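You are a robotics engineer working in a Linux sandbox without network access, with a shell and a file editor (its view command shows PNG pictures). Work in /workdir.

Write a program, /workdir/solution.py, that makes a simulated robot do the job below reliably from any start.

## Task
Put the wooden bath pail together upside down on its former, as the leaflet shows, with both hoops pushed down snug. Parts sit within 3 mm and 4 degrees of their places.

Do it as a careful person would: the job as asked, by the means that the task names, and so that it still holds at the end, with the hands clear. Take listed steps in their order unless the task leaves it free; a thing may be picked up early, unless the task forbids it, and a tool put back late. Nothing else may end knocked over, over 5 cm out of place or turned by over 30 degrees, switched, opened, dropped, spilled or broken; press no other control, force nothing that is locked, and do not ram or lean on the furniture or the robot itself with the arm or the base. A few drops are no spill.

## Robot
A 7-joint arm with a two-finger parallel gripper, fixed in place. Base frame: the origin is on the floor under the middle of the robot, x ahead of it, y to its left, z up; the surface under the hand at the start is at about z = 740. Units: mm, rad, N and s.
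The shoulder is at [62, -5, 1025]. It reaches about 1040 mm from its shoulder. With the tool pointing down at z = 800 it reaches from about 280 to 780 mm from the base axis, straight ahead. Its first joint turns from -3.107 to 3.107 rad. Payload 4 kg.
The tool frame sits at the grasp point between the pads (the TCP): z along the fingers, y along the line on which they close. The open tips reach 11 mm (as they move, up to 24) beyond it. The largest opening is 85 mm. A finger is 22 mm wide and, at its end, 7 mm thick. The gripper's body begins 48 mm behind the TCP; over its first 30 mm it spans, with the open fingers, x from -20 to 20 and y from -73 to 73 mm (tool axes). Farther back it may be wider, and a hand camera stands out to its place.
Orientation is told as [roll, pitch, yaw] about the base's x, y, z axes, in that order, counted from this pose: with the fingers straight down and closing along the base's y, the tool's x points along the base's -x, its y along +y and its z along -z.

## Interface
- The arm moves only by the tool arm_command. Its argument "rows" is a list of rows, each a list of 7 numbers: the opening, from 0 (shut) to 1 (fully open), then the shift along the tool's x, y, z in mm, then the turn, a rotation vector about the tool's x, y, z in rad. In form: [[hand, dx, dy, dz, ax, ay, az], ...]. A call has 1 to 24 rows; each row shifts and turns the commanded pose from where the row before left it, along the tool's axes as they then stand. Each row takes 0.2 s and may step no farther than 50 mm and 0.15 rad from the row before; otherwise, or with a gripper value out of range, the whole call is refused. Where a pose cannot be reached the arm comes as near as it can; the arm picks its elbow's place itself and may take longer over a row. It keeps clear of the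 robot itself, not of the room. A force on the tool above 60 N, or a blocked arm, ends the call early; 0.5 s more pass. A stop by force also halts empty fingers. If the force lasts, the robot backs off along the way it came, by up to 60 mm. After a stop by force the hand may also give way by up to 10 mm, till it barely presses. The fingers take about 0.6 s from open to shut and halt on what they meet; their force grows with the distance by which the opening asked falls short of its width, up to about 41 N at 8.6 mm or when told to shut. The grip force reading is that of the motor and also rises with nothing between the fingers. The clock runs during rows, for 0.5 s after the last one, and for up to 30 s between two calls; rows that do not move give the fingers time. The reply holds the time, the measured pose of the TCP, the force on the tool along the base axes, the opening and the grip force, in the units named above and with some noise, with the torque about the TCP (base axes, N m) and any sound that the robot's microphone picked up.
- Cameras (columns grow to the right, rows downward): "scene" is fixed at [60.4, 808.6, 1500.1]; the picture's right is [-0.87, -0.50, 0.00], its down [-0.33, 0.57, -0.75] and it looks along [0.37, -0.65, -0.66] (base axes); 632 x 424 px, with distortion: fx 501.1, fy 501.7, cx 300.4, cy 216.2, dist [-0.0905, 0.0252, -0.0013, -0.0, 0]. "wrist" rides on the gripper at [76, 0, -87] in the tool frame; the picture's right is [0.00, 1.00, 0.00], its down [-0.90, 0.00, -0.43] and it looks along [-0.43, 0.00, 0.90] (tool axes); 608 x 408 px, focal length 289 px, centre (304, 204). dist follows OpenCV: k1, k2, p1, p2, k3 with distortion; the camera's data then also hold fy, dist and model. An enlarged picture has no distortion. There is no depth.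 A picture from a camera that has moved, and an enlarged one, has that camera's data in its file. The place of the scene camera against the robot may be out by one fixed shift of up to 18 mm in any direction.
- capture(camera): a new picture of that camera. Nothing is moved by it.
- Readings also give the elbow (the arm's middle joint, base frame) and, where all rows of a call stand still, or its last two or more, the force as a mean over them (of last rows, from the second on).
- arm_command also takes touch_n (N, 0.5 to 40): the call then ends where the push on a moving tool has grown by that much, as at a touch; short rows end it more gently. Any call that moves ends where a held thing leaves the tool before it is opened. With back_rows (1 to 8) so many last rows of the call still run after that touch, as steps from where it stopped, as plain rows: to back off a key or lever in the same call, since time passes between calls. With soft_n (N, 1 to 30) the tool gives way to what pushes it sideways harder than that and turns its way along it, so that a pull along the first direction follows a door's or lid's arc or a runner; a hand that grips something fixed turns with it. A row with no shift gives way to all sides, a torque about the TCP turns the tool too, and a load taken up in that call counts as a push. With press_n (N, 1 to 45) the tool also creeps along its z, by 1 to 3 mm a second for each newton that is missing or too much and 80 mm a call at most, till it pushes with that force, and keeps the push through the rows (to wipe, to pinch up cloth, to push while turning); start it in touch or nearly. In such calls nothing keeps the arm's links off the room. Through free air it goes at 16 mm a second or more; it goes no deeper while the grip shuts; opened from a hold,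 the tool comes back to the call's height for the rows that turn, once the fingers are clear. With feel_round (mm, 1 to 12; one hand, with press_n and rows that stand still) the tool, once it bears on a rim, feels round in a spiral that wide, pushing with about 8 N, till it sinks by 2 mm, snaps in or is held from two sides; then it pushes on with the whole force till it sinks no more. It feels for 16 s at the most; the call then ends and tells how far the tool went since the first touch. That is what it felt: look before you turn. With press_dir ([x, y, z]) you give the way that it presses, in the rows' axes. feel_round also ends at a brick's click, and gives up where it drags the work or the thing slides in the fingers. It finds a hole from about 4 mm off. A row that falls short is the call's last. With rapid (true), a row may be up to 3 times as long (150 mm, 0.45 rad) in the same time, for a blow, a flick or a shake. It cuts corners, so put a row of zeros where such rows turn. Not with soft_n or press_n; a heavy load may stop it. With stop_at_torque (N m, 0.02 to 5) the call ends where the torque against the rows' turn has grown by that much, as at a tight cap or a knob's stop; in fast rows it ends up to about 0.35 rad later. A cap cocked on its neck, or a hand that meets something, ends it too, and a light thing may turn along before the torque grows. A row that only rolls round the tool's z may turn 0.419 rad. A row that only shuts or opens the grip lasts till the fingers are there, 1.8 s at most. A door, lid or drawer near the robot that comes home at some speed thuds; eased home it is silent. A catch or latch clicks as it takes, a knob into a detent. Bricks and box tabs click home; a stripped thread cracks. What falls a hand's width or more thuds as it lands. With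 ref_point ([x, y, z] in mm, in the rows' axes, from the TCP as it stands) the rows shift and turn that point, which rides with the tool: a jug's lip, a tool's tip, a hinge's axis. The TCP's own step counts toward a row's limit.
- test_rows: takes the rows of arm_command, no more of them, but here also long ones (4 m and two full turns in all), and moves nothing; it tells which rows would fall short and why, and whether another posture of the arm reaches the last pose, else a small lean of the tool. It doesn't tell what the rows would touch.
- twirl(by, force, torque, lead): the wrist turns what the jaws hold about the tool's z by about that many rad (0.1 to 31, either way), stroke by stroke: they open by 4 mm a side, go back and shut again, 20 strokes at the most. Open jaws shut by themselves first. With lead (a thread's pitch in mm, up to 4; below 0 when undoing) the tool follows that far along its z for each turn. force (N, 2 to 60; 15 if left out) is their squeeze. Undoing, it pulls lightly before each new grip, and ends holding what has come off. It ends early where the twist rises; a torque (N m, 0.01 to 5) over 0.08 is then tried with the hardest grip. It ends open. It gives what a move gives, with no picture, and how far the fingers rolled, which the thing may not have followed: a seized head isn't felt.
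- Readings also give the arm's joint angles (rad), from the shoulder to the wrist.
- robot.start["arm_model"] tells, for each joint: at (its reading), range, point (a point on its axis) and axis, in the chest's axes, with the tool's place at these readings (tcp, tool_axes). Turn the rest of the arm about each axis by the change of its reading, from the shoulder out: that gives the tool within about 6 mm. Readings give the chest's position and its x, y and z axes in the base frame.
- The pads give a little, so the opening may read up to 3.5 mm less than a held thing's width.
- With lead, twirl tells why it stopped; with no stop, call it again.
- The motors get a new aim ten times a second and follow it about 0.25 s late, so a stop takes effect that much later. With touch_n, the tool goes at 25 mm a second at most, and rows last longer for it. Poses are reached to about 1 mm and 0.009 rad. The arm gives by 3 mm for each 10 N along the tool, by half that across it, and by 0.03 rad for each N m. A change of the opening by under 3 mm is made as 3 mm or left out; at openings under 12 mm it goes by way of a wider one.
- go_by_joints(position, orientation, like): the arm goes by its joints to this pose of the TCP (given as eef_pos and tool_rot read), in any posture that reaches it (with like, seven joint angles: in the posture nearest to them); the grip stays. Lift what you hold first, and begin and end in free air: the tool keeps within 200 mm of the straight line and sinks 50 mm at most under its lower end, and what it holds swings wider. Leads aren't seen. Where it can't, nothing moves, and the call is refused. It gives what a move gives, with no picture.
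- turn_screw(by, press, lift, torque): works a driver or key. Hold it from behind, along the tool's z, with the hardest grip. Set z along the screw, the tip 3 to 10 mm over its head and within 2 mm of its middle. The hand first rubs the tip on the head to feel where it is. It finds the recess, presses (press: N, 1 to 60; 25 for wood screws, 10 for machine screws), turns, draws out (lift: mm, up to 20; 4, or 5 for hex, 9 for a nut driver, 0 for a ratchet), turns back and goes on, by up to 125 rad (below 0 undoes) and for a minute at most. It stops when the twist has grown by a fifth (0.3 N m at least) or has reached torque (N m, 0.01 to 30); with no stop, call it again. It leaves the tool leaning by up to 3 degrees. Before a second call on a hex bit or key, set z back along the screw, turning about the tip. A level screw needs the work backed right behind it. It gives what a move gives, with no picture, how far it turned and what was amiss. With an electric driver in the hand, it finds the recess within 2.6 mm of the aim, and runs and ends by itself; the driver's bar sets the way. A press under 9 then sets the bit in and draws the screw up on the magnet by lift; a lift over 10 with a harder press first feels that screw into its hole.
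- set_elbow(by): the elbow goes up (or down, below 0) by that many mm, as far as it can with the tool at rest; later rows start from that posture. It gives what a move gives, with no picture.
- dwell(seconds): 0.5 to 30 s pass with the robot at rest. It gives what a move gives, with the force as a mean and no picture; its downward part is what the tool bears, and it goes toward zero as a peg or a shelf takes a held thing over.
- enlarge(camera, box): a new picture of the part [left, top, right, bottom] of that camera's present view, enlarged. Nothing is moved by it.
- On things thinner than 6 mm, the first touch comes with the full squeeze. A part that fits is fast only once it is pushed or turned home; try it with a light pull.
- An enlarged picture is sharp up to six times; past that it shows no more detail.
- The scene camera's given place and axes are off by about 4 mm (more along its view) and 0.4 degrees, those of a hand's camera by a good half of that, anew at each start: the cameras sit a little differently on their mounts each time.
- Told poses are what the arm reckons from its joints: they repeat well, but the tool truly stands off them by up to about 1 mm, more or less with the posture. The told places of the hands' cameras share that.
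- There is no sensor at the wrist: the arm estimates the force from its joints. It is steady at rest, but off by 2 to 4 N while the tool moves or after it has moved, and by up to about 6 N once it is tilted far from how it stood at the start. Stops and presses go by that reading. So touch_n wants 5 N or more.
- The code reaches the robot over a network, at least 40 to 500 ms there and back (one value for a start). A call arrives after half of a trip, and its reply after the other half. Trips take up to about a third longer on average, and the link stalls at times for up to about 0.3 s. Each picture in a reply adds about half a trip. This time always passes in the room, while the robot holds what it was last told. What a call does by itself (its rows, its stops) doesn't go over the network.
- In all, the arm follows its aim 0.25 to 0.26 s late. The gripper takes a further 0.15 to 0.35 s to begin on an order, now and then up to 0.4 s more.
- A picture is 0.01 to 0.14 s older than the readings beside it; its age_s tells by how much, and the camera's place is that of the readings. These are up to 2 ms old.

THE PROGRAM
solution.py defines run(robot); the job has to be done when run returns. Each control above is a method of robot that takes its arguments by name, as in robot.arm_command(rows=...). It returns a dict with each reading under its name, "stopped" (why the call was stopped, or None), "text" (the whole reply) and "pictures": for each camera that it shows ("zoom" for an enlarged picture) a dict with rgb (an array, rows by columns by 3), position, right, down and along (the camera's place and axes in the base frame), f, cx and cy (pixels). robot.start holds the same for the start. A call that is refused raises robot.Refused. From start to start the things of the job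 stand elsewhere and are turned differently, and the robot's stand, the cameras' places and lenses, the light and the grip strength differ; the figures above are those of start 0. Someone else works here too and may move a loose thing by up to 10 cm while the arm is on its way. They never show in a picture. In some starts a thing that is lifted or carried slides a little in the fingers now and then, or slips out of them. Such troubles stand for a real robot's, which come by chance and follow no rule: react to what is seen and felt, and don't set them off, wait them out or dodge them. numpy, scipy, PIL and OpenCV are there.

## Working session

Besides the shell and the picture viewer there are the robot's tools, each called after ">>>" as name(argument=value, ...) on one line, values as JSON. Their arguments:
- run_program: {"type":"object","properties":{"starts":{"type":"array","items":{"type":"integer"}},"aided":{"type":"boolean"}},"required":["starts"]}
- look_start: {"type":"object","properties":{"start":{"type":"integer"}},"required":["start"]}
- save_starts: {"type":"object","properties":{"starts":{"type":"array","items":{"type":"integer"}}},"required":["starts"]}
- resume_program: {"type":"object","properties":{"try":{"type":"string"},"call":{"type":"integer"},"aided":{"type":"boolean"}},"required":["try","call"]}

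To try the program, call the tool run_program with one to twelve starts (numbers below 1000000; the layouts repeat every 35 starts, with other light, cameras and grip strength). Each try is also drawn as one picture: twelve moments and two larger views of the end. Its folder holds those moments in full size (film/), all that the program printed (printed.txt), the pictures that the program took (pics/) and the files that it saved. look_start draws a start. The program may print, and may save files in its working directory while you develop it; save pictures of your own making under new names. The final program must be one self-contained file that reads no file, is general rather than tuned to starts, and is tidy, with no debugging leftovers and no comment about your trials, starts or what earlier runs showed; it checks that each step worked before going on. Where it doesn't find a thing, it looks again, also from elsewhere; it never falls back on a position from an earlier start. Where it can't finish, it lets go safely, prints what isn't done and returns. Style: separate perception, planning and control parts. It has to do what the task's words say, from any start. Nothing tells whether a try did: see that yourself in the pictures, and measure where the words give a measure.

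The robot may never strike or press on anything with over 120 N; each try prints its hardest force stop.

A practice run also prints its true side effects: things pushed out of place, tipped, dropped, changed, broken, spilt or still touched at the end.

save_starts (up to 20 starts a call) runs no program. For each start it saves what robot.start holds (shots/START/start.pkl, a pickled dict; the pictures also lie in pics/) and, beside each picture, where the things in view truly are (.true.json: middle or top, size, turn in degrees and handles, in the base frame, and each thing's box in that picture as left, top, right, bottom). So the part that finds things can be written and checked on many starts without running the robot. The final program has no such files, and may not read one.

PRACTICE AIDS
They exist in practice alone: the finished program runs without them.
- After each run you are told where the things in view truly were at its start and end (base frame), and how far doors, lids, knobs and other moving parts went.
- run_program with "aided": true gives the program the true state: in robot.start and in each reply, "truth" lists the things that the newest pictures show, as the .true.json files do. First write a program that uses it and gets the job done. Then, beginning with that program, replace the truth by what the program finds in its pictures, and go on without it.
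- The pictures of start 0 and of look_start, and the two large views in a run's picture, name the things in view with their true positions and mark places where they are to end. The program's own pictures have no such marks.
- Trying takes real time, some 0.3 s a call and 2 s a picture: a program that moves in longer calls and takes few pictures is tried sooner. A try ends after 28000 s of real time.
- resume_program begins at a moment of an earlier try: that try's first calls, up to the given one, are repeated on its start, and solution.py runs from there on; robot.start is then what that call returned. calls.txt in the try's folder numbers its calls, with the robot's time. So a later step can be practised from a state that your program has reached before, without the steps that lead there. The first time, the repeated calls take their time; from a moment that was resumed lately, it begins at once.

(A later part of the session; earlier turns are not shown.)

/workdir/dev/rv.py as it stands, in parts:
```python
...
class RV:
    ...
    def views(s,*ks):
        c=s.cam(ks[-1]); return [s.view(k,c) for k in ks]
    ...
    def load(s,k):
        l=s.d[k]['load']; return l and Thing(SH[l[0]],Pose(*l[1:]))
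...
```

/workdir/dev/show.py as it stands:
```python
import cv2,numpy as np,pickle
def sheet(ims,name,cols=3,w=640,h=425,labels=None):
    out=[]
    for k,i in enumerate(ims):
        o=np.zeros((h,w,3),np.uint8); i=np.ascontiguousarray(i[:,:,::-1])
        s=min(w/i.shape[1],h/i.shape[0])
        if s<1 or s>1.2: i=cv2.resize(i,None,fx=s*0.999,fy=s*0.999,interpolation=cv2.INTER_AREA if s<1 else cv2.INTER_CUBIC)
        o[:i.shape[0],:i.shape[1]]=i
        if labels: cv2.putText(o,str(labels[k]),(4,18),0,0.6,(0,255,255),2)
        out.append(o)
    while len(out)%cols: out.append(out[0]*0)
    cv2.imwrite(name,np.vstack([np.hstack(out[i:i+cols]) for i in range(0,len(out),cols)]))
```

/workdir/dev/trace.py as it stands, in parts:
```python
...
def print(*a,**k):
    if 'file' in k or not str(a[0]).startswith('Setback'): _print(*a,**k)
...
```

View /workdir/start0/pics/000_scene.png

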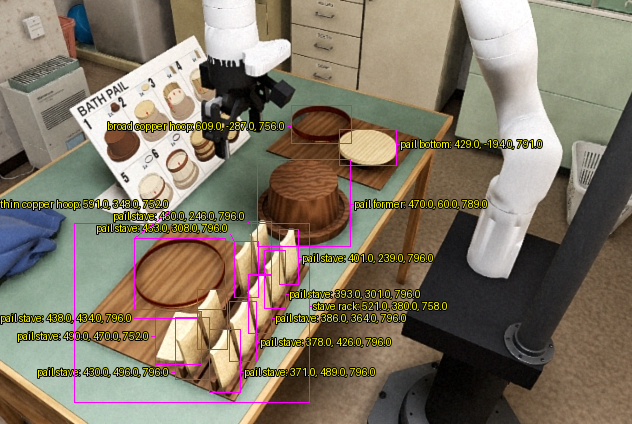

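View /workdir/runs/017_start12/film.png

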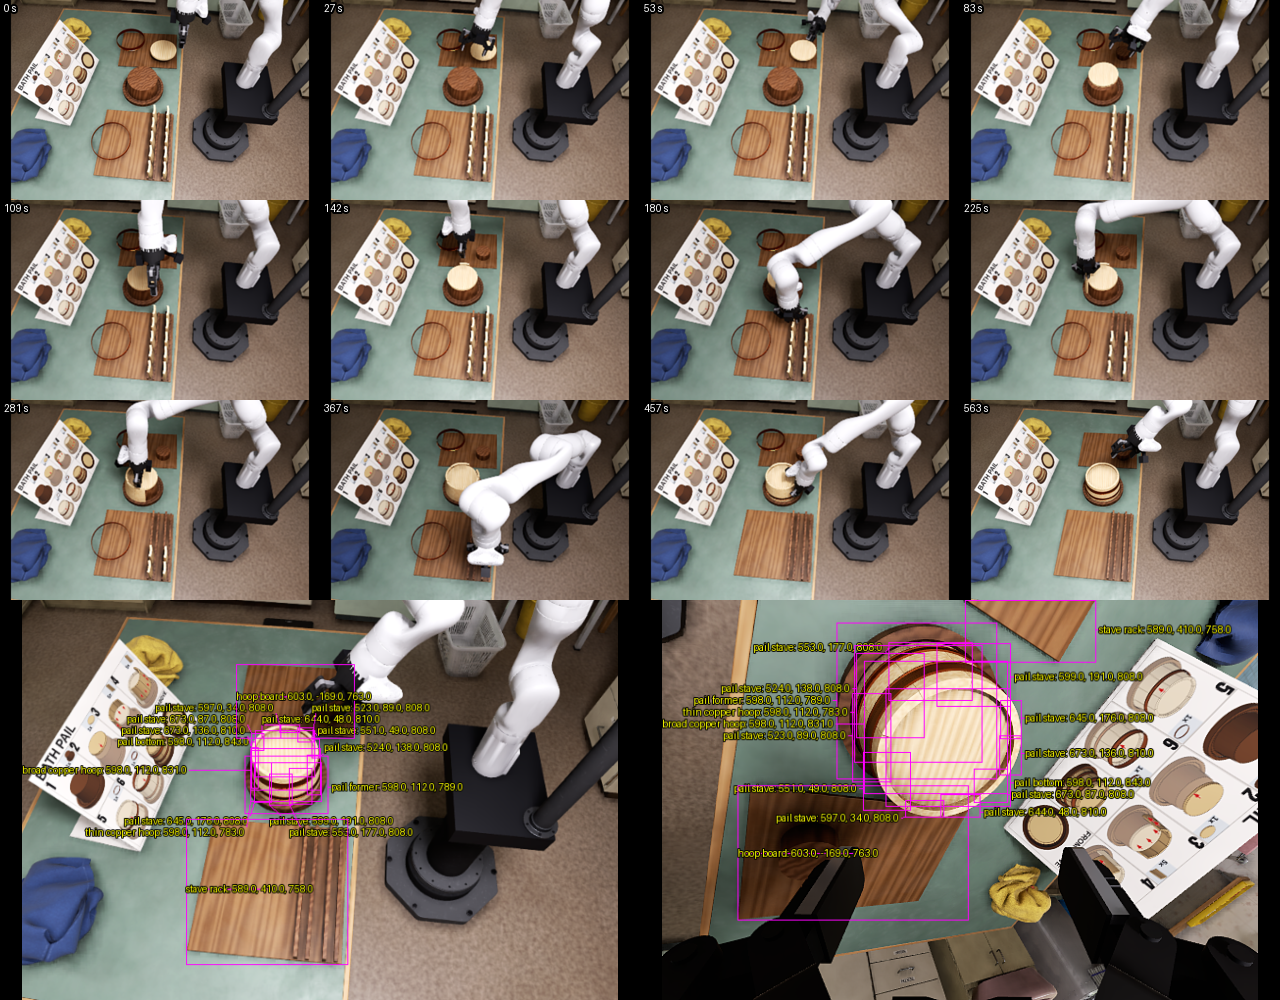

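```bash
cd /workdir && cat runs/017_start12/trace.txt | cut -c1-170; cat runs/017_start12/printed.txt; ls v dev | head -150
```

```text
0 == survey call 0 pic 0 cpu0
0    set_elbow [-0.73, 0.41, -1.26, 1.58, 0.4, 1.44, 2.57] -> [-0.204, 0.199, -0.433, 1.599, 0.086, 1.361, 2.902]
31   put former[598.1 113.  758. ] t0.0 s0.69 |e[0.1 1.  0. ] t0 y-93
31   put rack[589.1 411.  746. ] t0.0 s0.38
31   put hoop board[ 603.5 -168.   746. ] t0.0 s0.57
31   put bottom[ 516.7 -129.2  787.4] t0.8 s0.67 |e[ 0.7 -0.2  1.4] t0 y-87
31   put thin hoop[705.  414.  744.1] t2.5 s0.51 |e[ 0.8  0.2 -1.9] t0 y148
31   put broad hoop[ 721.5 -225.5  744.7] t1.0 s0.51 |e[ 0.5  1.4 -1.3] t0 y-150
31 == take_round call 17 pic 8 cpu3
39    set_elbow [0.35, 0.35, 0.78, 1.75, -0.22, 0.98, -1.09] -> [0.182, 0.314, 0.541, 1.749, -0.112, 0.967, -1.199]
43   put bottom[ 516.3 -128.5  787. ] t0.2 s0.89 |e[0.3 0.5 1. ] t0 y-87
43   put pedestal[ 516.3 -128.5  787. ] t0.0 s0.00
48   confirm bottom[ 516.  -128.9  787. ] t0.1 s0.89 |e[0.  0.1 1. ] t0 y-87 d [-0.3 -0.3  0. ]
48   take open52 w10.0 cost0.2 z [ 34.  93. -16.] at [-26.3 -72.4   5.1]
61   holding 10.1 10.1
61 == lay_bottom call 33 pic 12 cpu3
64   inhand bottom[593.6  92.5 892.3] t0.6 s0.82 |e[-2.4 -1.4  1.3] t1 y-77 d [-0.4 -0.   2.1] [-0.5 -0.  -0. ]
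69   put bottom[594.1  91.9 838.7] t0.2 s0.82 |e[ -1.9  -2.1 -52.3] t1 y-77
83   put bottom[595.9  93.9 838.8] t0.0 s0.86 |e[-0.1 -0.1  0.8] t0 y-77
83 == centre_bottom call 46 pic 16 cpu3
90   put bottom[598.1 113.  838.8] t0.0 s0.86 |e[ 2.1 19.   0.8] t0 y-77
99   put bottom[598.4 112.7 838.7] t0.3 s0.86 |e[0.5 0.7 0.7] t0 y-78
99 == find_more_staves call 55 pic 19 cpu4
99 == review_staves call 55 pic 19 cpu4
111   found stave[510.5 470.9 795.7] t0.5 s0.75 y-178 |e[-0.5  0.9 -0.3] t0 y-178
111   found stave[508.4 533.6 796. ] t0.3 s0.71 y-177 |e[-0.6  0.6  0. ] t0 y-178
111   found stave[512.7 407.9 796.2] t0.4 s0.67 y-178 |e[-0.3  0.9  0.2] t0 y-178
111   found stave[449.9 469.2 795.9] t1.6 s0.66 y-178 |e[-1.1  1.2 -0.1] t0 y-178
111   found stave[448.5 531.4 795.9] t0.3 s0.69 y-177 |e[-0.5  0.4 -0.1] t0 y-178
111   found stave[515.1 345.3 795.8] t0.4 s0.66 y-178 |e[ 0.1  1.3 -0.2] t0 y-178
111   found stave[517.5 282.3 796.2] t0.2 s0.65 y-178 |e[0.5 1.3 0.2] t0 y-178
111   found stave[455.4 343.  795.7] t0.5 s0.65 y-178 |e[ 0.4  1.  -0.3] t0 y-178
111   found stave[457.4 280.1 795.6] t0.7 s0.70 y-178 |e[ 0.4  0.1 -0.4] t0 y-178
111   found stave[453.1 405.8 796.1] t0.4 s0.68 y-178 |e[0.1 0.8 0.1] t0 y-178
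111 == move_stave call 63 pic 23 cpu6
122   confirm stave[516.9 282.2 796.2] t0.3 s0.65 y-178 |e[-0.1  1.2  0.2] t0 y-178 d [-0.6 -0.1 -0. ]
122   take open30 w9.3 cost0.6 z [  -9.   -0. -100.] at [-4.3  0.  64.4]
129   holding 9.1 9.1
129 == set_stave_down call 70 pic 24 cpu6
132   inhand stave[597.9  25.7 932. ] t0.3 s0.75 y-90 |e[-1.1  0.7 -1. ] t0 y-90 d [-0.7 -0.1 -0.5] [-0.   0.5  0.3]
138   put stave[597.9  33.2 808. ] t0.3 s0.75 y-90 |e[  -1.1    8.2 -125. ] t0 y-90
142   put stave[597.3  33.9 808. ] t0.2 s0.82 y-91 |e[-0.7  0.9  0. ] t0 y-90
142 == move_stave call 80 pic 26 cpu6
147   confirm stave[456.5 279.8 795.6] t0.5 s0.70 y-178 |e[-0.5 -0.2 -0.4] t0 y-178 d [-0.9 -0.3 -0. ]
147   take open30 w9.3 cost0.1 z [ -10.    0. -100.] at [-4.3  0.  64.4]
154   holding 9.1 9.1
154 == set_stave_down call 86 pic 27 cpu6
162   inhand stave[649.7  42.4 932. ] t0.8 s0.84 y-54 |e[ 0.7  0.4 -0. ] t1 y-54 d [-0.3  0.2 -0.3] [-0.6 -0.2 -0.3]
162    set_elbow [0.48, 0.77, 0.84, 1.06, -0.49, 1.46, -2.29] -> [0.237, 0.686, 0.262, 1.045, -0.096, 1.382, -2.531]
171   put stave[644.9  47.8 808. ] t0.2 s0.84 y-54 |e[46.9 14.8  0. ] t0 y-90
176   put stave[644.9  49.4 808. ] t0.7 s0.74 y-55 |e[ 0.9  2.4 -4. ] t2 y-55
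176 == move_stave call 98 pic 29 cpu6
179   confirm stave[514.9 345.  795.8] t0.2 s0.66 y-178 |e[-0.1  1.  -0.2] t0 y-178 d [-0.2 -0.3 -0. ]
179   take open30 w9.3 cost0.1 z [  -9.    0. -100.] at [-4.3  0.  64.4]
186   holding 9.1 9.1
186 == set_stave_down call 104 pic 30 cpu7
192   inhand stave[681.6  85.7 933.4] t0.3 s0.85 y-18 |e[-0.4 -0.3 -1.6] t0 y-18 d [ 0.1 -0.3 -0.1] [-0.1  0.1 -0.2]
198   put stave[674.9  87.6 808. ] t0.3 s0.85 y-18 |e[30.9 40.6 -4. ] t2 y-55
202   put stave[673.4  87.9 808. ] t0.7 s0.73 y-18 |e[ 0.4 -0.1  0. ] t0 y-18
202 == move_stave call 114 pic 32 cpu7
205   confirm stave[454.7 343.  795.7] t0.4 s0.65 y-178 |e[-0.3  1.  -0.3] t0 y-178 d [-0.7  0.  -0. ]
205   take open30 w9.3 cost0.2 z [  -9.    0. -100.] at [-4.3  0.  64.4]
212   holding 9.1 9.1
212 == set_stave_down call 120 pic 33 cpu7
212    set_elbow [0.34, 0.71, -0.71, 1.14, 0.37, 1.49, 0.64] -> [0.468, 0.651, -0.408, 1.141, 0.18, 1.459, 0.771]
220   inhand stave[680.9 141.7 931.1] t0.4 s0.73 y19 |e[-1.1  1.7 -0.9] t0 y18 d [-1.7 -0.1  1.2] [-0.5  0.1 -0.8]
226   put stave[673.8 138.6 808. ] t0.3 s0.73 y18 |e[ 0.8 50.6  0. ] t0 y-18
230   put stave[672.7 138.7 808. ] t0.5 s0.82 y18 |e[-1.3  1.7 -4. ] t2 y18
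230 == move_stave call 132 pic 35 cpu7
233   confirm stave[512.9 408.  796.2] t0.3 s0.67 y-178 |e[-0.1  1.   0.2] t0 y-178 d [ 0.2  0.1 -0. ]
233   take open30 w9.3 cost0.1 z [  -9.    0. -100.] at [-4.3  0.  64.4]
240   holding 9.1 9.1
240 == set_stave_down call 138 pic 36 cpu7
248   inhand stave[648.9 184.2 931.8] t0.4 s0.91 y54 |e[-0.1  0.2 -0.2] t0 y55 d [ 0.9 -0.2  0.4] [ 0.1  0.3 -0.5]
254   put stave[645.4 178.1 808. ] t0.2 s0.91 y54 |e[-28.6  41.1  -4. ] t2 y18
258   put stave[645.7 177.2 808. ] t0.4 s0.90 y54 |e[-0.3  0.2  0. ] t0 y54
258 == move_stave call 149 pic 38 cpu7
261   confirm stave[452.6 406.  796.1] t0.4 s0.68 y-178 |e[-0.4  1.   0.1] t0 y-178 d [-0.5  0.2 -0. ]
261   take open30 w9.3 cost0.2 z [  -9.    0. -100.] at [-4.3  0.  64.4]
268   holding 9.1 9.1
268 == set_stave_down call 155 pic 39 cpu7
272   inhand stave[597.5 201.4 931.5] t0.5 s0.75 y91 |e[-0.5  0.4 -0.5] t1 y91 d [-1.6 -0.2  1.1] [-0.3 -0.4 -1. ]
278   put stave[599.3 193.1 808. ] t0.1 s0.75 y90 |e[-46.7  16.1   0. ] t0 y54
282   put stave[599.6 193.1 808. ] t0.3 s0.94 y90 |e[-0.4  0.1  0. ] t0 y89
282 == move_stave call 165 pic 41 cpu8
286   confirm stave[510.6 470.7 795.7] t0.5 s0.75 y-178 |e[-0.4  0.7 -0.3] t0 y-178 d [ 0.  -0.3  0. ]
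286   take open30 w9.3 cost0.2 z [  -9.    0. -100.] at [-4.3  0.  64.4]
293   holding 9.1 9.1
293 == set_stave_down call 171 pic 42 cpu8
296   inhand stave[546.6 183.1 932. ] t0.4 s0.71 y127 |e[-0.4  0.1  0. ] t0 y126 d [-1.  -0.1  1.3] [ 0.1 -0.3 -0.7]
302   put stave[552.9 177.9 808. ] t0.1 s0.71 y126 |e[-47.1 -15.1   0. ] t0 y89
306   put stave[553.6 179.3 808. ] t0.3 s0.93 y126 |e[-0.4  0.3 -0. ] t0 y126
306 == move_stave call 181 pic 44 cpu8
310   confirm stave[450.6 469.1 795.9] t0.8 s0.66 y-178 |e[-0.4  1.1 -0.1] t0 y-178 d [ 0.7 -0.   0. ]
310   take open30 w9.3 cost0.1 z [-11.   1. -99.] at [-4.3  0.  64.4]
317   holding 9.1 9.1
317 == set_stave_down call 187 pic 45 cpu8
321   inhand stave[515.4 139.4 931.7] t0.8 s0.88 y164 |e[-0.6  0.4 -0.3] t1 y163 d [-1.7 -0.5  1.7] [ 0.2 -0.9 -1.9]
327   put stave[524.  139.3 808. ] t0.1 s0.88 y162 |e[-30.  -39.7   0. ] t0 y126
331   put stave[523.7 140.  808. ] t0.1 s0.92 y161 |e[-0.3 -0.  -0. ] t0 y160
331 == move_stave call 197 pic 47 cpu8
334   confirm stave[508.6 533.6 796. ] t0.4 s0.71 y-178 |e[-0.4  0.6 -0. ] t0 y-178 d [ 0.2  0.  -0. ]
334   take open30 w9.3 cost3.6 z [ -9.  31. -95.] at [-4.2  4.6 66.2]
341   holding 9.6 9.6
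341 == set_stave_down call 203 pic 48 cpu8
345   inhand stave[516.3  86.8 933.2] t0.3 s0.70 y-162 |e[0.3 1.8 1.2] t1 y-162 d [-0.1 -0.  -0. ] [-0.1  0.   0. ]
351   put stave[523.3  90.3 808. ] t0.2 s0.70 y-162 |e[ -0.7 -49.7   0. ] t0 y160
355   put stave[522.4  89.9 808. ] t0.3 s0.56 y-162 |e[1.4 1.9 0. ] t0 y-162
355 == move_stave call 213 pic 50 cpu8
360   confirm stave[448.6 531.5 795.9] t0.3 s0.69 y-178 |e[-0.4  0.5 -0.1] t0 y-178 d [ 0.1  0.1 -0. ]
360   take open30 w9.3 cost0.3 z [  -9.    0. -100.] at [-4.3  0.  64.4]
367   holding 9.6 9.6
367 == set_stave_down call 219 pic 51 cpu8
371   inhand stave[549.7  41.4 930.7] t1.5 s0.81 y-124 |e[ 0.7  0.4 -1.3] t2 y-125 d [-1.9 -0.8  2.4] [ 1.4 -0.2 -2. ]
377   put stave[552.   49.3 808. ] t0.2 s0.81 y-126 |e[-46.   15.3   0. ] t0 y-90
381   put stave[551.6  48.2 808. ] t0.4 s0.76 y-125 |e[ 1.6 -0.8  0. ] t0 y-127
381 == take_round call 229 pic 53 cpu9
393   put thin hoop[704.  414.1 745.9] t0.1 s0.70 |e[-0.   0.1 -0.1] t0 y148
396   confirm thin hoop[703.6 414.4 746. ] t0.1 s0.70 |e[-0.4  0.4 -0. ] t0 y148 d [-0.3  0.3  0.1]
396   take open22 w3.5 cost1.3 z [   0.    0. -100.] at [-61.5 -61.5  26.9]
404   holding 4.1 3.6
404 == lay_hoop call 241 pic 57 cpu9
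407   inhand thin hoop[600.9 113.4 901.7] t0.3 s0.63 |e[-1.1  0.4  1.7] t1 y-163 d [0.4 0.2 0.1] [ 0.1 -0.1 -0. ]
414   put thin hoop[598.1 113.  783.7] t0.0 s0.00 |e[  -3.9   -0.  -116.3] t1 y-163
425   put thin hoop[598.1 112.8 780.5] t1.7 s0.71 |e[-0.   0.6  2.5] t1 y-163
425 == push_hoop call 254 pic 61 cpu10
440   STOP 261 arm_command stopped in row 5: the force on the tool changed by as much as was aske [538.7, 28.9, 809.9] [-2.1, -0.5, 2.4] 0.0
471   put thin hoop[597.4 116.8 763.4] t4.4 s0.75 |e[ -1.    5.2 -13.6] t1 y-163
471 == take_round call 276 pic 64 cpu10
480   put broad hoop[ 721.1 -226.   746.2] t0.1 s0.71 |e[0.1 1.  0.2] t0 y-150
480    set_elbow [0.34, 0.88, 0.86, 1.21, -0.28, 1.03, -2.31] -> [0.059, 0.777, 0.229, 1.194, 0.29, 1.026, -2.677]
486   confirm broad hoop[ 721.5 -226.1  746.2] t0.1 s0.71 |e[0.5 0.9 0.2] t0 y-150 d [ 0.4 -0.1  0. ]
486   take open22 w3.5 cost0.2 z [  -2.    8. -100.] at [-21.5  80.2  26.9]
493   holding 4.1 4.1
493 == lay_hoop call 289 pic 68 cpu11
497   inhand broad hoop[598.2 113.5 901.9] t0.3 s0.70 |e[0.2 0.5 0.9] t1 y-129 d [-0.3 -0.  -0.1] [0.  0.1 0. ]
504   put broad hoop[598.1 113.  827.6] t0.0 s0.00 |e[  0.1  -0.  -73.4] t1 y-129
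515   put broad hoop[597.9 112.3 825.3] t2.2 s0.57 |e[0.2 0.5 3.3] t1 y-129
515 == push_hoop call 302 pic 72 cpu11
521   STOP 305 arm_command stopped in row 5: the force on the tool changed by as much as was aske [516.5, 55.1, 861.6] [-1.3, 0.4, 1.6] 0.0
524    set_elbow [-0.56, 0.56, -0.86, 1.87, 0.49, 0.73, 0.11] -> [-0.183, 0.421, -0.293, 1.881, 0.005, 0.663, 0.546]
562   put broad hoop[597.1 112.2 826. ] t2.4 s0.51 |e[-1.   0.6  5. ] t0 y-129
The pail is together.
t 563 calls 326 pics 75 cpu 11
dev:
d1.py
ds.py
e1.py
e2.py
e3.py
e4.py
e5.py
e6.py
geo0.py
lf.py
lib0.py
m0.npy
m1.py
m2.py
m3.py
pics.py
res0.py
rl.py
rv.py
show.py
sm.py
t1.py
t10.py
t11.py
t12.py
t13.py
t2.py
t3.py
t4.py
t5.py
t6.py
t7.py
t8.py
t9.py
t_kin.py
top.py
trace.py
w10.pkl
w15.pkl
w18.pkl
w19.pkl
w20.pkl
w21.pkl
w25.pkl
w26.pkl
w27.pkl
w29.pkl
w3.pkl
w33.pkl
w5.pkl
w9.pkl
x0.py

v:
a.png
b.png
m0.png
m1.png
w0.png
```

```bash
cd /workdir && grep -v "confirm\|take \|holding\|found" runs/017_start14/trace.txt | cut -c1-150 | grep -v "s0.00" | awk '/set_stave_down|move_stave/{next} {print}' | tail -60; python3 - <<'E'
import pickle
for s in (12,14):
    d=pickle.load(open(f'/workdir/runs/017_start{s}/views.pkl','rb'))
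    print(d[-1]['truth'][0])
    import numpy as np
    for k in (-8,-5,-1):
      T=d[k]['truth']; f=[x for x in T if 'former' in x['name']]
      if not f: continue
      f=np.array(f[0]['centre'])
      print(s,k,[(x['name'][:7],round(float(np.hypot(*(np.array(x['centre'])-f)[:2])),1),x['centre'][2],x['tilt']) for x in T if 'pail' in x['name'] or 'copper' in x['name']])
E
```

```text
74   put bottom[508.6  90.8 838.9] t0.2 s0.75 |e[ -0.4  -1.3 -54.1] t1 y-88
91   put bottom[508.7  92.2 838. ] t0.4 s0.88 |e[ 0.7  0.2 -0. ] t0 y-87
91 == centre_bottom call 45 pic 16 cpu3
101   put bottom[516.6 111.8 838. ] t0.4 s0.88 |e[ 8.6 19.8 -0. ] t0 y-87
111   put bottom[516.1 112.6 838.1] t0.3 s0.92 |e[0.1 0.5 0.1] t0 y-87
111 == find_more_staves call 54 pic 19 cpu4
111 == review_staves call 54 pic 19 cpu4
122    set_elbow [-0.22, 0.48, -1.35, 1.6, 0.38, 1.07, 1.5] -> [0.309, 0.213, -0.452, 1.609, -0.154, 1.03, 1.962]
150   inhand stave[516.6  24.8 932.4] t0.1 s0.77 y-90 |e[-0.4 -0.2 -0.6] t0 y-90 d [ 0.1 -0.1  0.1] [ 0.1  0.  -0. ]
157   put stave[516.1  32.7 808. ] t0.1 s0.77 y-90 |e[  -0.9    7.7 -125. ] t0 y-90
162   put stave[517.5  32.9 808. ] t0.1 s0.90 y-90 |e[ 0.5 -0.1 -0. ] t0 y-89
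183   inhand stave[570.   42.5 932.1] t0.2 s0.85 y-53 |e[ 1.   0.5 -0.9] t1 y-54 d [-1.7 -0.1  0.5] [-0.1 -0.1 -0.6]
183    set_elbow [0.63, 0.57, 0.84, 1.41, -0.36, 1.28, -2.3] -> [0.461, 0.506, 0.536, 1.408, -0.192, 1.239, -2.445]
192   put stave[562.4  46.8 808. ] t0.3 s0.85 y-54 |e[45.4 13.8 -0. ] t0 y-89
197   put stave[561.1  46.8 808. ] t0.2 s0.95 y-54 |e[ 0.1  0.8 -0. ] t0 y-55
214   inhand stave[600.3  85.  932.5] t0.3 s0.87 y-18 |e[ 0.3  1.  -0.5] t0 y-18 d [0.6 0.1 1. ] [0.2 0.2 0.1]
222   put stave[592.5  87.  808. ] t0.3 s0.87 y-18 |e[31.5 41.  -0. ] t0 y-55
226   put stave[592.2  87.8 808. ] t0.1 s0.84 y-18 |e[ 0.2  0.8 -0. ] t0 y-18
244   inhand stave[600.5 138.8 934.1] t0.3 s0.70 y19 |e[-0.5  0.8  0.1] t0 y18 d [-0.1 -0.2  0. ] [ 0.1 -0.1 -0.2]
251   put stave[592.2 136.3 808. ] t0.1 s0.70 y18 |e[ 0.2 49.3 -0. ] t0 y-18
256   put stave[592.5 136.5 808. ] t0.3 s0.97 y18 |e[-0.5  0.5 -0. ] t0 y18
276   inhand stave[569.  181.4 932.4] t0.6 s0.91 y54 |e[ 1.   0.4 -0.6] t1 y54 d [-1.1  0.1  2.1] [0.4 0.2 0.3]
276    set_elbow [-0.08, 0.63, -0.72, 1.29, 0.38, 1.29, 1.9] -> [0.108, 0.553, -0.349, 1.299, 0.147, 1.248, 2.068]
285   put stave[563.  176.9 808. ] t0.2 s0.91 y54 |e[-30.   40.9  -0. ] t0 y18
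289   put stave[563.4 176.9 808. ] t0.4 s0.94 y54 |e[ 0.4  0.9 -0. ] t0 y54
305   inhand stave[515.5 198.6 932. ] t0.4 s0.79 y90 |e[-0.5  0.6 -1. ] t1 y90 d [-0.7  0.2  0.9] [-0.6 -0.2 -0.2]
312   put stave[516.1 191.  808. ] t0.2 s0.79 y90 |e[-46.9  15.   -0. ] t0 y54
316   put stave[517.4 191.  808. ] t0.5 s0.93 y89 |e[-0.6  1.  -0. ] t0 y89
332   inhand stave[466.6 181.5 932.3] t0.1 s0.79 y126 |e[-0.4  0.5  0.3] t0 y126 d [ 0.1 -0.   0.1] [-0.1 -0.1 -0. ]
339   put stave[470.4 175.8 808. ] t0.2 s0.79 y126 |e[-47.6 -14.2  -0. ] t0 y89
344   put stave[470.7 176.  808. ] t0.4 s0.96 y126 |e[-0.3  1.  -0. ] t0 y126
359   inhand stave[434.9 138.2 931.2] t0.3 s0.88 y163 |e[-0.1  0.2 -0.8] t0 y162 d [ 0.  -0.2  0.8] [ 0.1 -0.3 -0.6]
366   put stave[441.8 136.4 808. ] t0.1 s0.88 y162 |e[-29.2 -38.6  -0. ] t0 y126
371   put stave[442.1 137.1 808. ] t0.1 s0.95 y162 |e[ 0.1  0.1 -0. ] t0 y161
387   inhand stave[434.7  83.7 930.7] t0.2 s0.91 y-161 |e[-0.3 -0.3 -1.3] t0 y-162 d [-0.7 -0.2  1.6] [ 0.2 -0.1 -0.7]
394   put stave[441.7  87.2 808. ] t0.2 s0.91 y-162 |e[ -0.3 -49.8  -0. ] t0 y161
399   put stave[440.8  88.8 808. ] t0.4 s0.87 y-162 |e[ 0.8 -0.2 -0. ] t0 y-163
416   inhand stave[466.8  40.  932.8] t0.3 s0.78 y-126 |e[-0.2  1.   0.8] t0 y-126 d [-0.1 -0.   0. ] [ 0.2 -0.1 -0. ]
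423   put stave[471.   47.3 808. ] t0.3 s0.78 y-126 |e[-44.   16.3  -0. ] t0 y-90
428   put stave[470.9  47.9 808. ] t0.3 s0.92 y-125 |e[-0.1  0.9 -0. ] t0 y-125
428 == take_round call 229 pic 53 cpu9
439   put thin hoop[601.4 424.8 745.9] t0.2 s0.84 |e[ 0.4  0.8 -0.1] t0 y-24
453 == lay_hoop call 241 pic 57 cpu10
457   inhand thin hoop[518.4 110.8 900.1] t0.6 s0.69 |e[-0.5  0.8 -0.9] t0 y-132 d [ 0.2 -0.3  3.4] [-0.4  0.  -0. ]
479   put thin hoop[516.  111.6 774.2] t0.9 s0.74 |e[-1.   0.5 -0.8] t1 y-81
479 == push_hoop call 254 pic 61 cpu10
494   STOP 261 arm_command stopped in row 5: the force on the tool changed by as much as was aske [548.5, 12.1, 804.8] [0.6, 0.0, 0.5] 0.0
512   STOP 269 arm_command stopped in row 5: the force on the tool changed by as much as was aske [416.5, 83.0, 805.3] [2.0, 1.1, -1.3] 0.0
527   put thin hoop[515.5 111.9 769.9] t4.4 s0.76 |e[-0.8  1.3 -4.1] t2 y-81
527 == take_round call 276 pic 64 cpu10
539   put broad hoop[ 648.7 -250.7  745.8] t0.2 s0.83 |e[ 0.7  0.3 -0.2] t0 y-30
539    set_elbow [0.09, 0.64, 0.73, 1.52, -0.45, 0.89, -1.88] -> [-0.093, 0.581, 0.415, 1.508, -0.194, 0.834, -2.077]
554 == lay_hoop call 289 pic 68 cpu11
558   inhand broad hoop[515.8 111.9 901.9] t0.8 s0.75 |e[-0.1 -0.  -1.1] t0 y-21 d [-0.1 -0.2  1.3] [-0.7  0.4 -0. ]
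581   put broad hoop[516.1 111.8 821.7] t1.6 s0.73 |e[-0.2  0.7 -0.3] t2 y-21
581 == push_hoop call 303 pic 72 cpu11
598   STOP 311 arm_command stopped in row 5: the force on the tool changed by as much as was aske [422.7, 75.6, 858.5] [0.6, 1.2, 0.1] 0.0
607   STOP 315 arm_command stopped in row 5: the force on the tool changed by as much as was aske [551.8, 18.5, 858.4] [1.7, 1.0, 0.5] 0.0
615   STOP 319 arm_command stopped in row 5: the force on the tool changed by as much as was aske [481.0, 205.8, 857.8] [0.8, 1.8, 1.1] 0.0
630   put broad hoop[518.5 113.8 818.4] t2.9 s0.68 |e[1.  2.7 0.4] t0 y-21
{'name': 'pail former', 'centre': [598.0, 112.0, 789.0], 'size': [210.0, 210.0, 98.0], 'yaw': -93.0, 'tilt': 0, 'foot_top_z': [740.0, 838.0]}
12 -8 [('pail fo', 0.0, 789.0, 0), ('pail bo', 0.0, 843.0, 0), ('pail st', 78.6, 808.0, 0), ('pail st', 78.4, 808.0, 0), ('pail st', 79.0, 808.0, 0), ('pail st', 78.7, 810.0, 0), ('pail st', 78.8, 811.0, 0), ('pail st', 78.4, 808.0, 0), ('pail st', 79.1, 808.0, 0), ('pail st', 78.6, 808.0, 0), ('pail st', 79.1, 808.0, 0), ('pail st', 78.0, 808.0, 0), ('thin co', 0.0, 783.0, 1), ('broad c', 360.6, 756.0, 0)]
12 -5 [('pail fo', 0.0, 789.0, 0), ('pail bo', 0.0, 843.0, 0), ('pail st', 78.6, 808.0, 0), ('pail st', 78.4, 808.0, 0), ('pail st', 79.0, 808.0, 0), ('pail st', 78.7, 810.0, 0), ('pail st', 78.8, 811.0, 0), ('pail st', 78.4, 808.0, 0), ('pail st', 79.1, 808.0, 0), ('pail st', 78.6, 808.0, 0), ('pail st', 79.1, 808.0, 0), ('pail st', 78.0, 808.0, 0), ('thin co', 0.0, 783.0, 0), ('broad c', 0.0, 832.0, 1), ('bath pa', 395.4, 873.0, 0)]
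12 -1 [('pail fo', 0.0, 789.0, 0), ('pail bo', 0.0, 843.0, 0), ('pail st', 78.6, 808.0, 0), ('pail st', 78.4, 808.0, 0), ('pail st', 79.0, 808.0, 0), ('pail st', 78.7, 810.0, 0), ('pail st', 78.8, 810.0, 0), ('pail st', 78.4, 808.0, 0), ('pail st', 79.1, 808.0, 0), ('pail st', 79.4, 808.0, 0), ('pail st', 79.1, 808.0, 0), ('pail st', 78.0, 808.0, 0), ('thin co', 0.0, 783.0, 0), ('broad c', 0.0, 831.0, 0)]
{'name': 'pail former', 'centre': [517.0, 111.0, 789.0], 'size': [210.0, 210.0, 98.0], 'yaw': -97.0, 'tilt': 0, 'foot_top_z': [740.0, 838.0]}
14 -8 [('pail fo', 0.0, 789.0, 0), ('pail bo', 1.0, 843.0, 0), ('pail st', 78.6, 808.0, 0), ('pail st', 79.1, 808.0, 0), ('pail st', 79.0, 808.0, 0), ('pail st', 77.8, 808.0, 0), ('pail st', 78.2, 808.0, 0), ('pail st', 78.4, 808.0, 0), ('pail st', 78.8, 808.0, 0), ('pail st', 78.0, 808.0, 0), ('pail st', 78.1, 808.0, 0), ('pail st', 78.0, 808.0, 0), ('thin co', 1.0, 780.0, 2), ('broad c', 385.0, 756.0, 0)]
14 -5 [('pail fo', 0.0, 789.0, 0), ('pail bo', 1.0, 843.0, 0), ('pail st', 78.6, 808.0, 0), ('pail st', 79.1, 808.0, 0), ('pail st', 79.0, 808.0, 0), ('pail st', 77.8, 808.0, 0), ('pail st', 78.2, 808.0, 0), ('pail st', 78.4, 808.0, 0), ('pail st', 78.8, 808.0, 0), ('pail st', 78.0, 808.0, 0), ('pail st', 78.1, 808.0, 0), ('pail st', 78.0, 808.0, 0), ('thin co', 1.0, 780.0, 2), ('broad c', 1.0, 832.0, 2)]
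14 -1 [('pail fo', 0.0, 789.0, 0), ('pail bo', 0.0, 843.0, 0), ('pail st', 77.8, 808.0, 0), ('pail st', 79.4, 808.0, 0), ('pail st', 79.0, 808.0, 0), ('pail st', 77.8, 808.0, 0), ('pail st', 78.2, 808.0, 0), ('pail st', 78.4, 808.0, 0), ('pail st', 78.8, 808.0, 0), ('pail st', 78.0, 808.0, 0), ('pail st', 78.1, 808.0, 0), ('pail st', 78.0, 808.0, 0), ('thin co', 1.0, 781.0, 1), ('broad c', 0.0, 828.0, 0), ('bath pa', 340.0, 873.0, 0)]
```

```bash
cd /workdir && cat dev/lf.py; ls runs | head -40; ls runs/*/ -d | wc -l; ls *.png v/*.png dev/*.png 2>/dev/null
```

```text
import sys; sys.path.insert(0,'/workdir/dev')
from geo0 import *
im2=cv2.imread('runs/004_start0/pics/005_zoom.png')
c=im2[int(im2.shape[0]*.25):int(im2.shape[0]*.9),int(im2.shape[1]*.62):]
im=cv2.resize(c[::-1,::-1],None,fx=3,fy=3,interpolation=cv2.INTER_CUBIC)
g=gaussian_filter(im.astype(float).mean(2),2.0); ridge=gaussian_filter(g,3)-g
def pr(x,r,z,a):
    e=x[0]; u=r*np.cos(a); v=-(z-800)*np.cos(e)+r*np.sin(a)*np.sin(e)
    w=1+x[7]*u/1e3+x[8]*v/1e3
    return np.c_[(x[1]*u+x[2]*v+x[3])/w,(x[4]*u+x[5]*v+x[6])/w]
A=lambda a,b:np.radians(np.linspace(a,b,40))
C=[(81.15,858,A(-180,180)),(72.15,858,A(-180,180)),(73,848,A(-160,-20)),(92.6,763,A(20,120)),(105,763,A(0,120)),(105,740,A(15,120))]
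x=np.array([0.575,3.25,0,278,-0.13,3.2,375,0,0.3])
pts=[(81.15,858,90,270,356),(81.15,858,-90,285,79),(81.15,858,0,539,208),(81.15,858,180,15,229),(105,763,90,265,652),(105,740,90,263,710),(105,763,0,614,455),(92.6,763,90,267,632)]
x=least_squares(lambda x:np.concatenate([(pr(x,r,z,np.radians([a]))[0]-[u,v])*([0.1,1] if abs(a)==90 else [1,0.2]) for r,z,a,u,v in pts]),x).x
for w in (5,3,3):
    obs=[]
    for k,(r,z,a) in enumerate(C[:5]):
        p=pr(x,r,z,a); t=pr(x,r,z,a+1e-3)-p; t/=np.linalg.norm(t,axis=1,keepdims=True); n=np.c_[t[:,1],-t[:,0]]
        d=np.arange(-w,w+.01,.25); q=p[:,None]+n[:,None]*d[None,:,None]
        s=map_coordinates(ridge,[q[...,1],q[...,0]],order=1); obs.append((p+n*d[s.argmax(1)][:,None],n))
    s=least_squares(lambda x:np.concatenate([((pr(x,*c)-o)*n).sum(1) for c,(o,n) in zip(C,obs)]),x,loss='cauchy'); x=s.x
print(x.round(3),np.median(abs(s.fun)))
red=im[...,2]/(im[...,1]+8.); 
zs=np.arange(770,856,0.5)
for z in zs:
    r=89.9-0.0875*(z-758); p=pr(x,r,z,A(70,110)); print(z,round(map_coordinates(g,[p[:,1],p[:,0]],order=1).mean()),end=' | ')
o=im.copy()
for c in C:
    for p in pr(x,*c): cv2.circle(o,(int(p[0]),int(p[1])),1,(255,0,0),-1)
cv2.imwrite('v/a.png',o)
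002_start1
004_start0
005_start0
006_start0
007_start0
008_start0
009_start0
010_start0
011_start0
012_start0
013_start0
014_start25
014_start3
014_start5
014_start9
015_start10
015_start15
015_start18
015_start19
015_start20
015_start21
015_start26
015_start27
015_start29
015_start33
016_start0
016_start12
017_start0
017_start1
017_start12
017_start14
31
v/a.png
v/b.png
v/m0.png
v/m1.png
v/w0.png
```

```bash
cd /workdir && python3 - <<'E'
import cv2
im=cv2.imread('runs/004_start0/pics/005_zoom.png'); print(im.shape)
cv2.imwrite('v/a.png',cv2.resize(im[::-1,::-1],None,fx=1.8,fy=1.8,interpolation=cv2.INTER_CUBIC))
E
ls runs/004_start0/pics; sed -n 1,60p dev/ds.py
```

```text
(408, 608, 3)
000_scene.json
000_scene.png
000_wrist.json
000_wrist.png
001_zoom.json
001_zoom.png
003_wrist.json
003_wrist.png
004_zoom.json
004_zoom.png
005_zoom.json
005_zoom.png
006_zoom.json
006_zoom.png
007_zoom.json
007_zoom.png
008_zoom.json
008_zoom.png
010_zoom.json
010_zoom.png
011_zoom.json
011_zoom.png
import sys,glob,pickle,time; sys.path.insert(0,'/workdir/dev')
from show import *
exec(''.join(open(f).read() for f in sorted(glob.glob('/workdir/src/*.py'))))
np.set_printoptions(suppress=True,linewidth=170,precision=2)
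def raw(start,name='d1.pkl'):
    d=pickle.load(open(sorted(glob.glob(f'/workdir/runs/*_start{start}/{name}'))[-1],'rb'))
    for v in d['views']: v['pic']['rgb']=cv2.imdecode(v['pic']['rgb'],1)
    return d
STARTS=[3,5,9,25,10,18,20,21,26,27,29,33,15,19]
class DS:
    def __init__(s,start,name='d1.pkl'):
        d=raw(start,name); s.truth=d['truth']; v0=d['views'][0]
        s.cam=Camera(dict(v0['pic'],f=289.4,cx=304,cy=204),Pose(v0['p'],v0['R'])); s.cam.told=Pose(*d['told'])
        s.views=[]
        for v in d['views']:
            w=View(v['pic'],s.cam,v['w']); w.tag=v['tag']; s.views.append(w)
    def V(s,*tags): return [v for v in s.views if v.tag in tags]
    def T(s,n): return [t for t in s.truth if n in t['name']]
    def C(s,n): return np.array(s.T(n)[0]['centre'],float)
def draw(view,things,k=2,others=(),crop=True,pad=30):
    im=cv2.resize(view.colour.astype(np.uint8),None,fx=k,fy=k,interpolation=cv2.INTER_CUBIC); U=[]
    for t in things:
        seen=view.visible_edges(t,[o for o in list(things)+list(others) if o is not t])
        u=(view.project(t.pose.apply(t.shape.edges[seen,0]))+0.5)*k-0.5; U.append(u)
        for p in u: cv2.circle(im,(int(round(p[0]*8)),int(round(p[1]*8))),10,(0,0,255),-1,cv2.LINE_AA,3)
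    U=np.vstack(U) if U else []
    if crop and len(U):
        a=np.maximum(U.min(0)-pad,0).astype(int); b=(U.max(0)+pad).astype(int); im=im[a[1]:b[1],a[0]:b[0]]
    return im
def setup(s):
    d=DS(s); F=d.C('former')
    d.f=fit(Thing(FORMER,Pose(np.r_[F[:2],758])),d.V('former'),ON_TOP_ROUND,(9,7,5,4,3,2,1.5,1,0.7,0.7),calibrate=True)
    R=d.T('rack')[0]; d.r=fit(Thing(RACK,Pose(np.r_[R['centre'][:2],746],rot(Z*deg(R['yaw'])))),d.V('over','rack'),ON_TOP)
    d.h=find_round(THIN_HOOP,d.V('thin'),d.C('thin')[:2],30,[746])
    d.S=[]
    for t in d.T('pail stave'):
        if all(np.linalg.norm(np.subtract(t['centre'],o['centre']))>3 for o in d.S): d.S.append(t)
    return d
def judge(d,found,only=None):
    out=[]; used=set()
    for t in d.S:
        if only and not only(t): continue
        if not found: out.append(f"MISS{t['centre']}"); continue
        k=int(np.argmin([np.linalg.norm(f.pose.p-t['centre']) for f in found])); f=found[k]; e=np.linalg.norm(f.pose.p-t['centre'])
        tilt=np.degrees(angle_between(f.pose.z,Z))
        if e>12: out.append(f"MISS{t['centre']}t{t['tilt']}"); continue
        used.add(k); bad=e>2.5 or abs(tilt-t['tilt'])>2.5 or (t['tilt']<3 and abs(wrap(bearing(f.pose.x)-deg(t['yaw'])))>deg(4))
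        out.append(f"{'BAD' if bad else ''}{f.support:.2f}"+(f"(e{e:.1f} t{tilt:.0f}/{t['tilt']})" if bad or t['tilt']>3 else ''))
    return ' '.join(out+[f'EXTRA{f.pose.p.round()}{f.support:.2f}' for k,f in enumerate(found) if k not in used])
```

View /workdir/v/a.png

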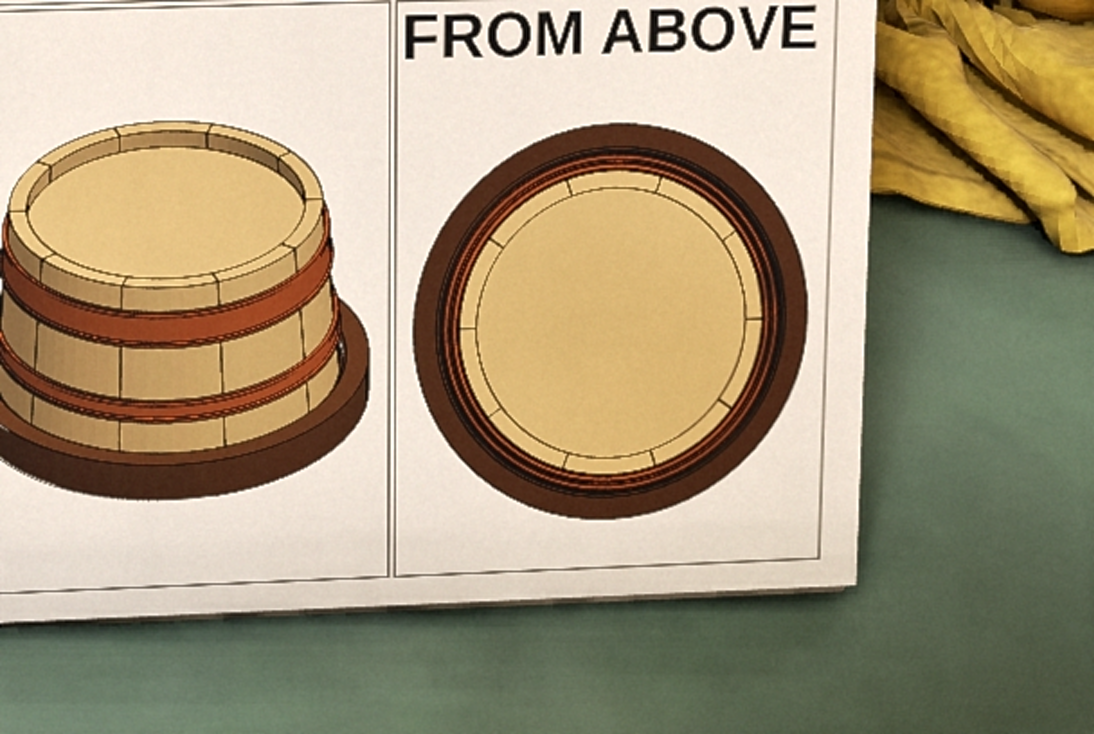

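```bash
cd /workdir && python3 - <<'E'
import cv2,numpy as np
ims=[cv2.imread(f'runs/004_start0/pics/{k:03d}_zoom.png')[::-1,::-1] for k in (4,5,6,7,8,10)]
ims=[cv2.resize(i,(608,408)) for i in ims]
cv2.imwrite('v/a.png',np.vstack([np.hstack(ims[k:k+2]) for k in (0,2,4)]))
E
```

```text
(no output)
```

View /workdir/v/a.png

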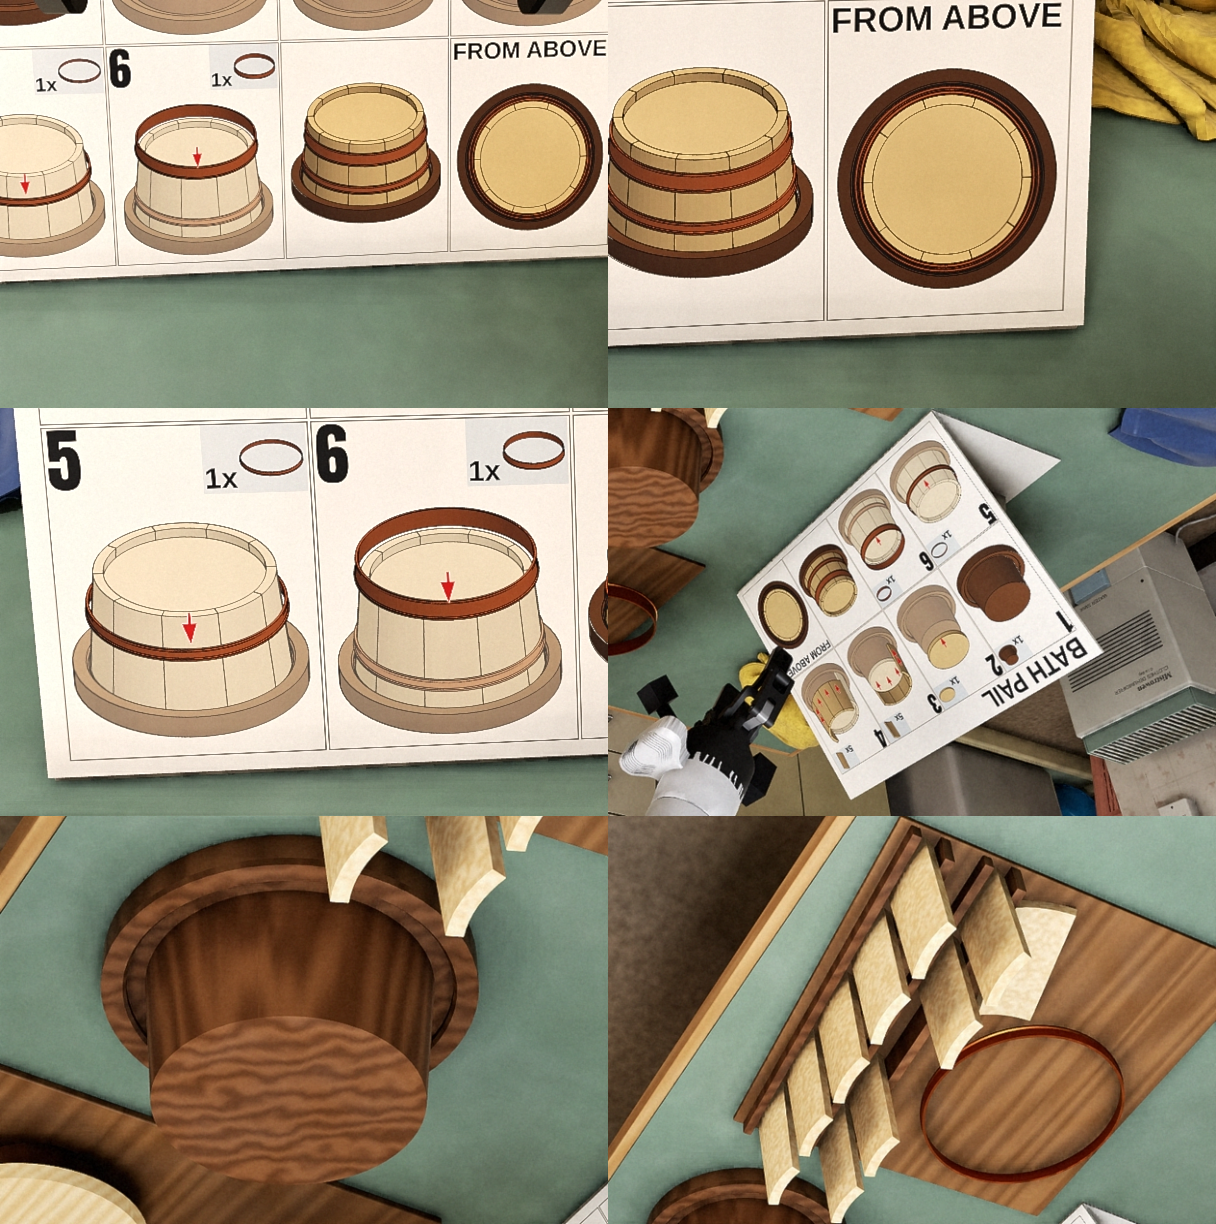

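```bash
cd /workdir && cat > dev/lf2.py <<'E'
import cv2,numpy as np,json
from scipy.ndimage import gaussian_filter,map_coordinates
from scipy.optimize import least_squares
im2=cv2.imread('runs/004_start0/pics/005_zoom.png')
c=im2[int(im2.shape[0]*.25):int(im2.shape[0]*.9),int(im2.shape[1]*.62):]
im=cv2.resize(c[::-1,::-1],None,fx=3,fy=3,interpolation=cv2.INTER_CUBIC)
cv2.imwrite('v/b.png',cv2.resize(im,None,fx=1.5,fy=1.5,interpolation=cv2.INTER_CUBIC))
E
python3 dev/lf2.py; python3 - <<'E'
import pickle
d=pickle.load(open('/workdir/runs/017_start14/views.pkl','rb'))
for x in d[1]['truth']+d[-1]['truth']:
    if 'hoop' in x['name'] or 'bottom' in x['name']: print(x)
print([x for x in d[-1]['truth'] if 'stave' in x['name']][:3])
E
```

```text
{'name': 'pail bottom', 'centre': [452.0, -141.0, 791.0], 'size': [147.0, 146.0, 10.0], 'yaw': -97.0, 'tilt': 0, 'foot_top_z': [786.0, 796.0]}
{'name': 'thin copper hoop', 'centre': [601.0, 424.0, 752.0], 'size': [182.0, 182.0, 12.0], 'yaw': -24.0, 'tilt': 0, 'foot_top_z': [746.0, 758.0]}
{'name': 'broad copper hoop', 'centre': [648.0, -251.0, 756.0], 'size': [174.0, 174.0, 20.0], 'yaw': -30.0, 'tilt': 0, 'foot_top_z': [746.0, 766.0]}
{'name': 'hoop board', 'centre': [530.0, -196.0, 763.0], 'size': [270.0, 330.0, 46.0], 'yaw': -97.0, 'tilt': 0, 'foot_top_z': [740.0, 786.0]}
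{'name': 'pail bottom', 'centre': [517.0, 111.0, 843.0], 'size': [147.0, 146.0, 10.0], 'yaw': -87.0, 'tilt': 0, 'foot_top_z': [838.0, 848.0]}
{'name': 'thin copper hoop', 'centre': [516.0, 111.0, 781.0], 'size': [182.0, 182.0, 12.0], 'yaw': -81.0, 'tilt': 1, 'foot_top_z': [772.0, 790.0]}
{'name': 'broad copper hoop', 'centre': [517.0, 111.0, 828.0], 'size': [174.0, 174.0, 20.0], 'yaw': -21.0, 'tilt': 0, 'foot_top_z': [818.0, 838.0]}
{'name': 'hoop board', 'centre': [530.0, -196.0, 763.0], 'size': [270.0, 330.0, 46.0], 'yaw': -97.0, 'tilt': 0, 'foot_top_z': [740.0, 786.0]}
[{'name': 'pail stave', 'centre': [470.0, 49.0, 808.0], 'size': [21.0, 55.0, 100.0], 'yaw': -127.0, 'tilt': 0, 'foot_top_z': [758.0, 858.0]}, {'name': 'pail stave', 'centre': [442.0, 137.0, 808.0], 'size': [21.0, 55.0, 100.0], 'yaw': 161.0, 'tilt': 0, 'foot_top_z': [758.0, 858.0]}, {'name': 'pail stave', 'centre': [518.0, 190.0, 808.0], 'size': [21.0, 55.0, 100.0], 'yaw': 90.0, 'tilt': 0, 'foot_top_z': [758.0, 858.0]}]
```

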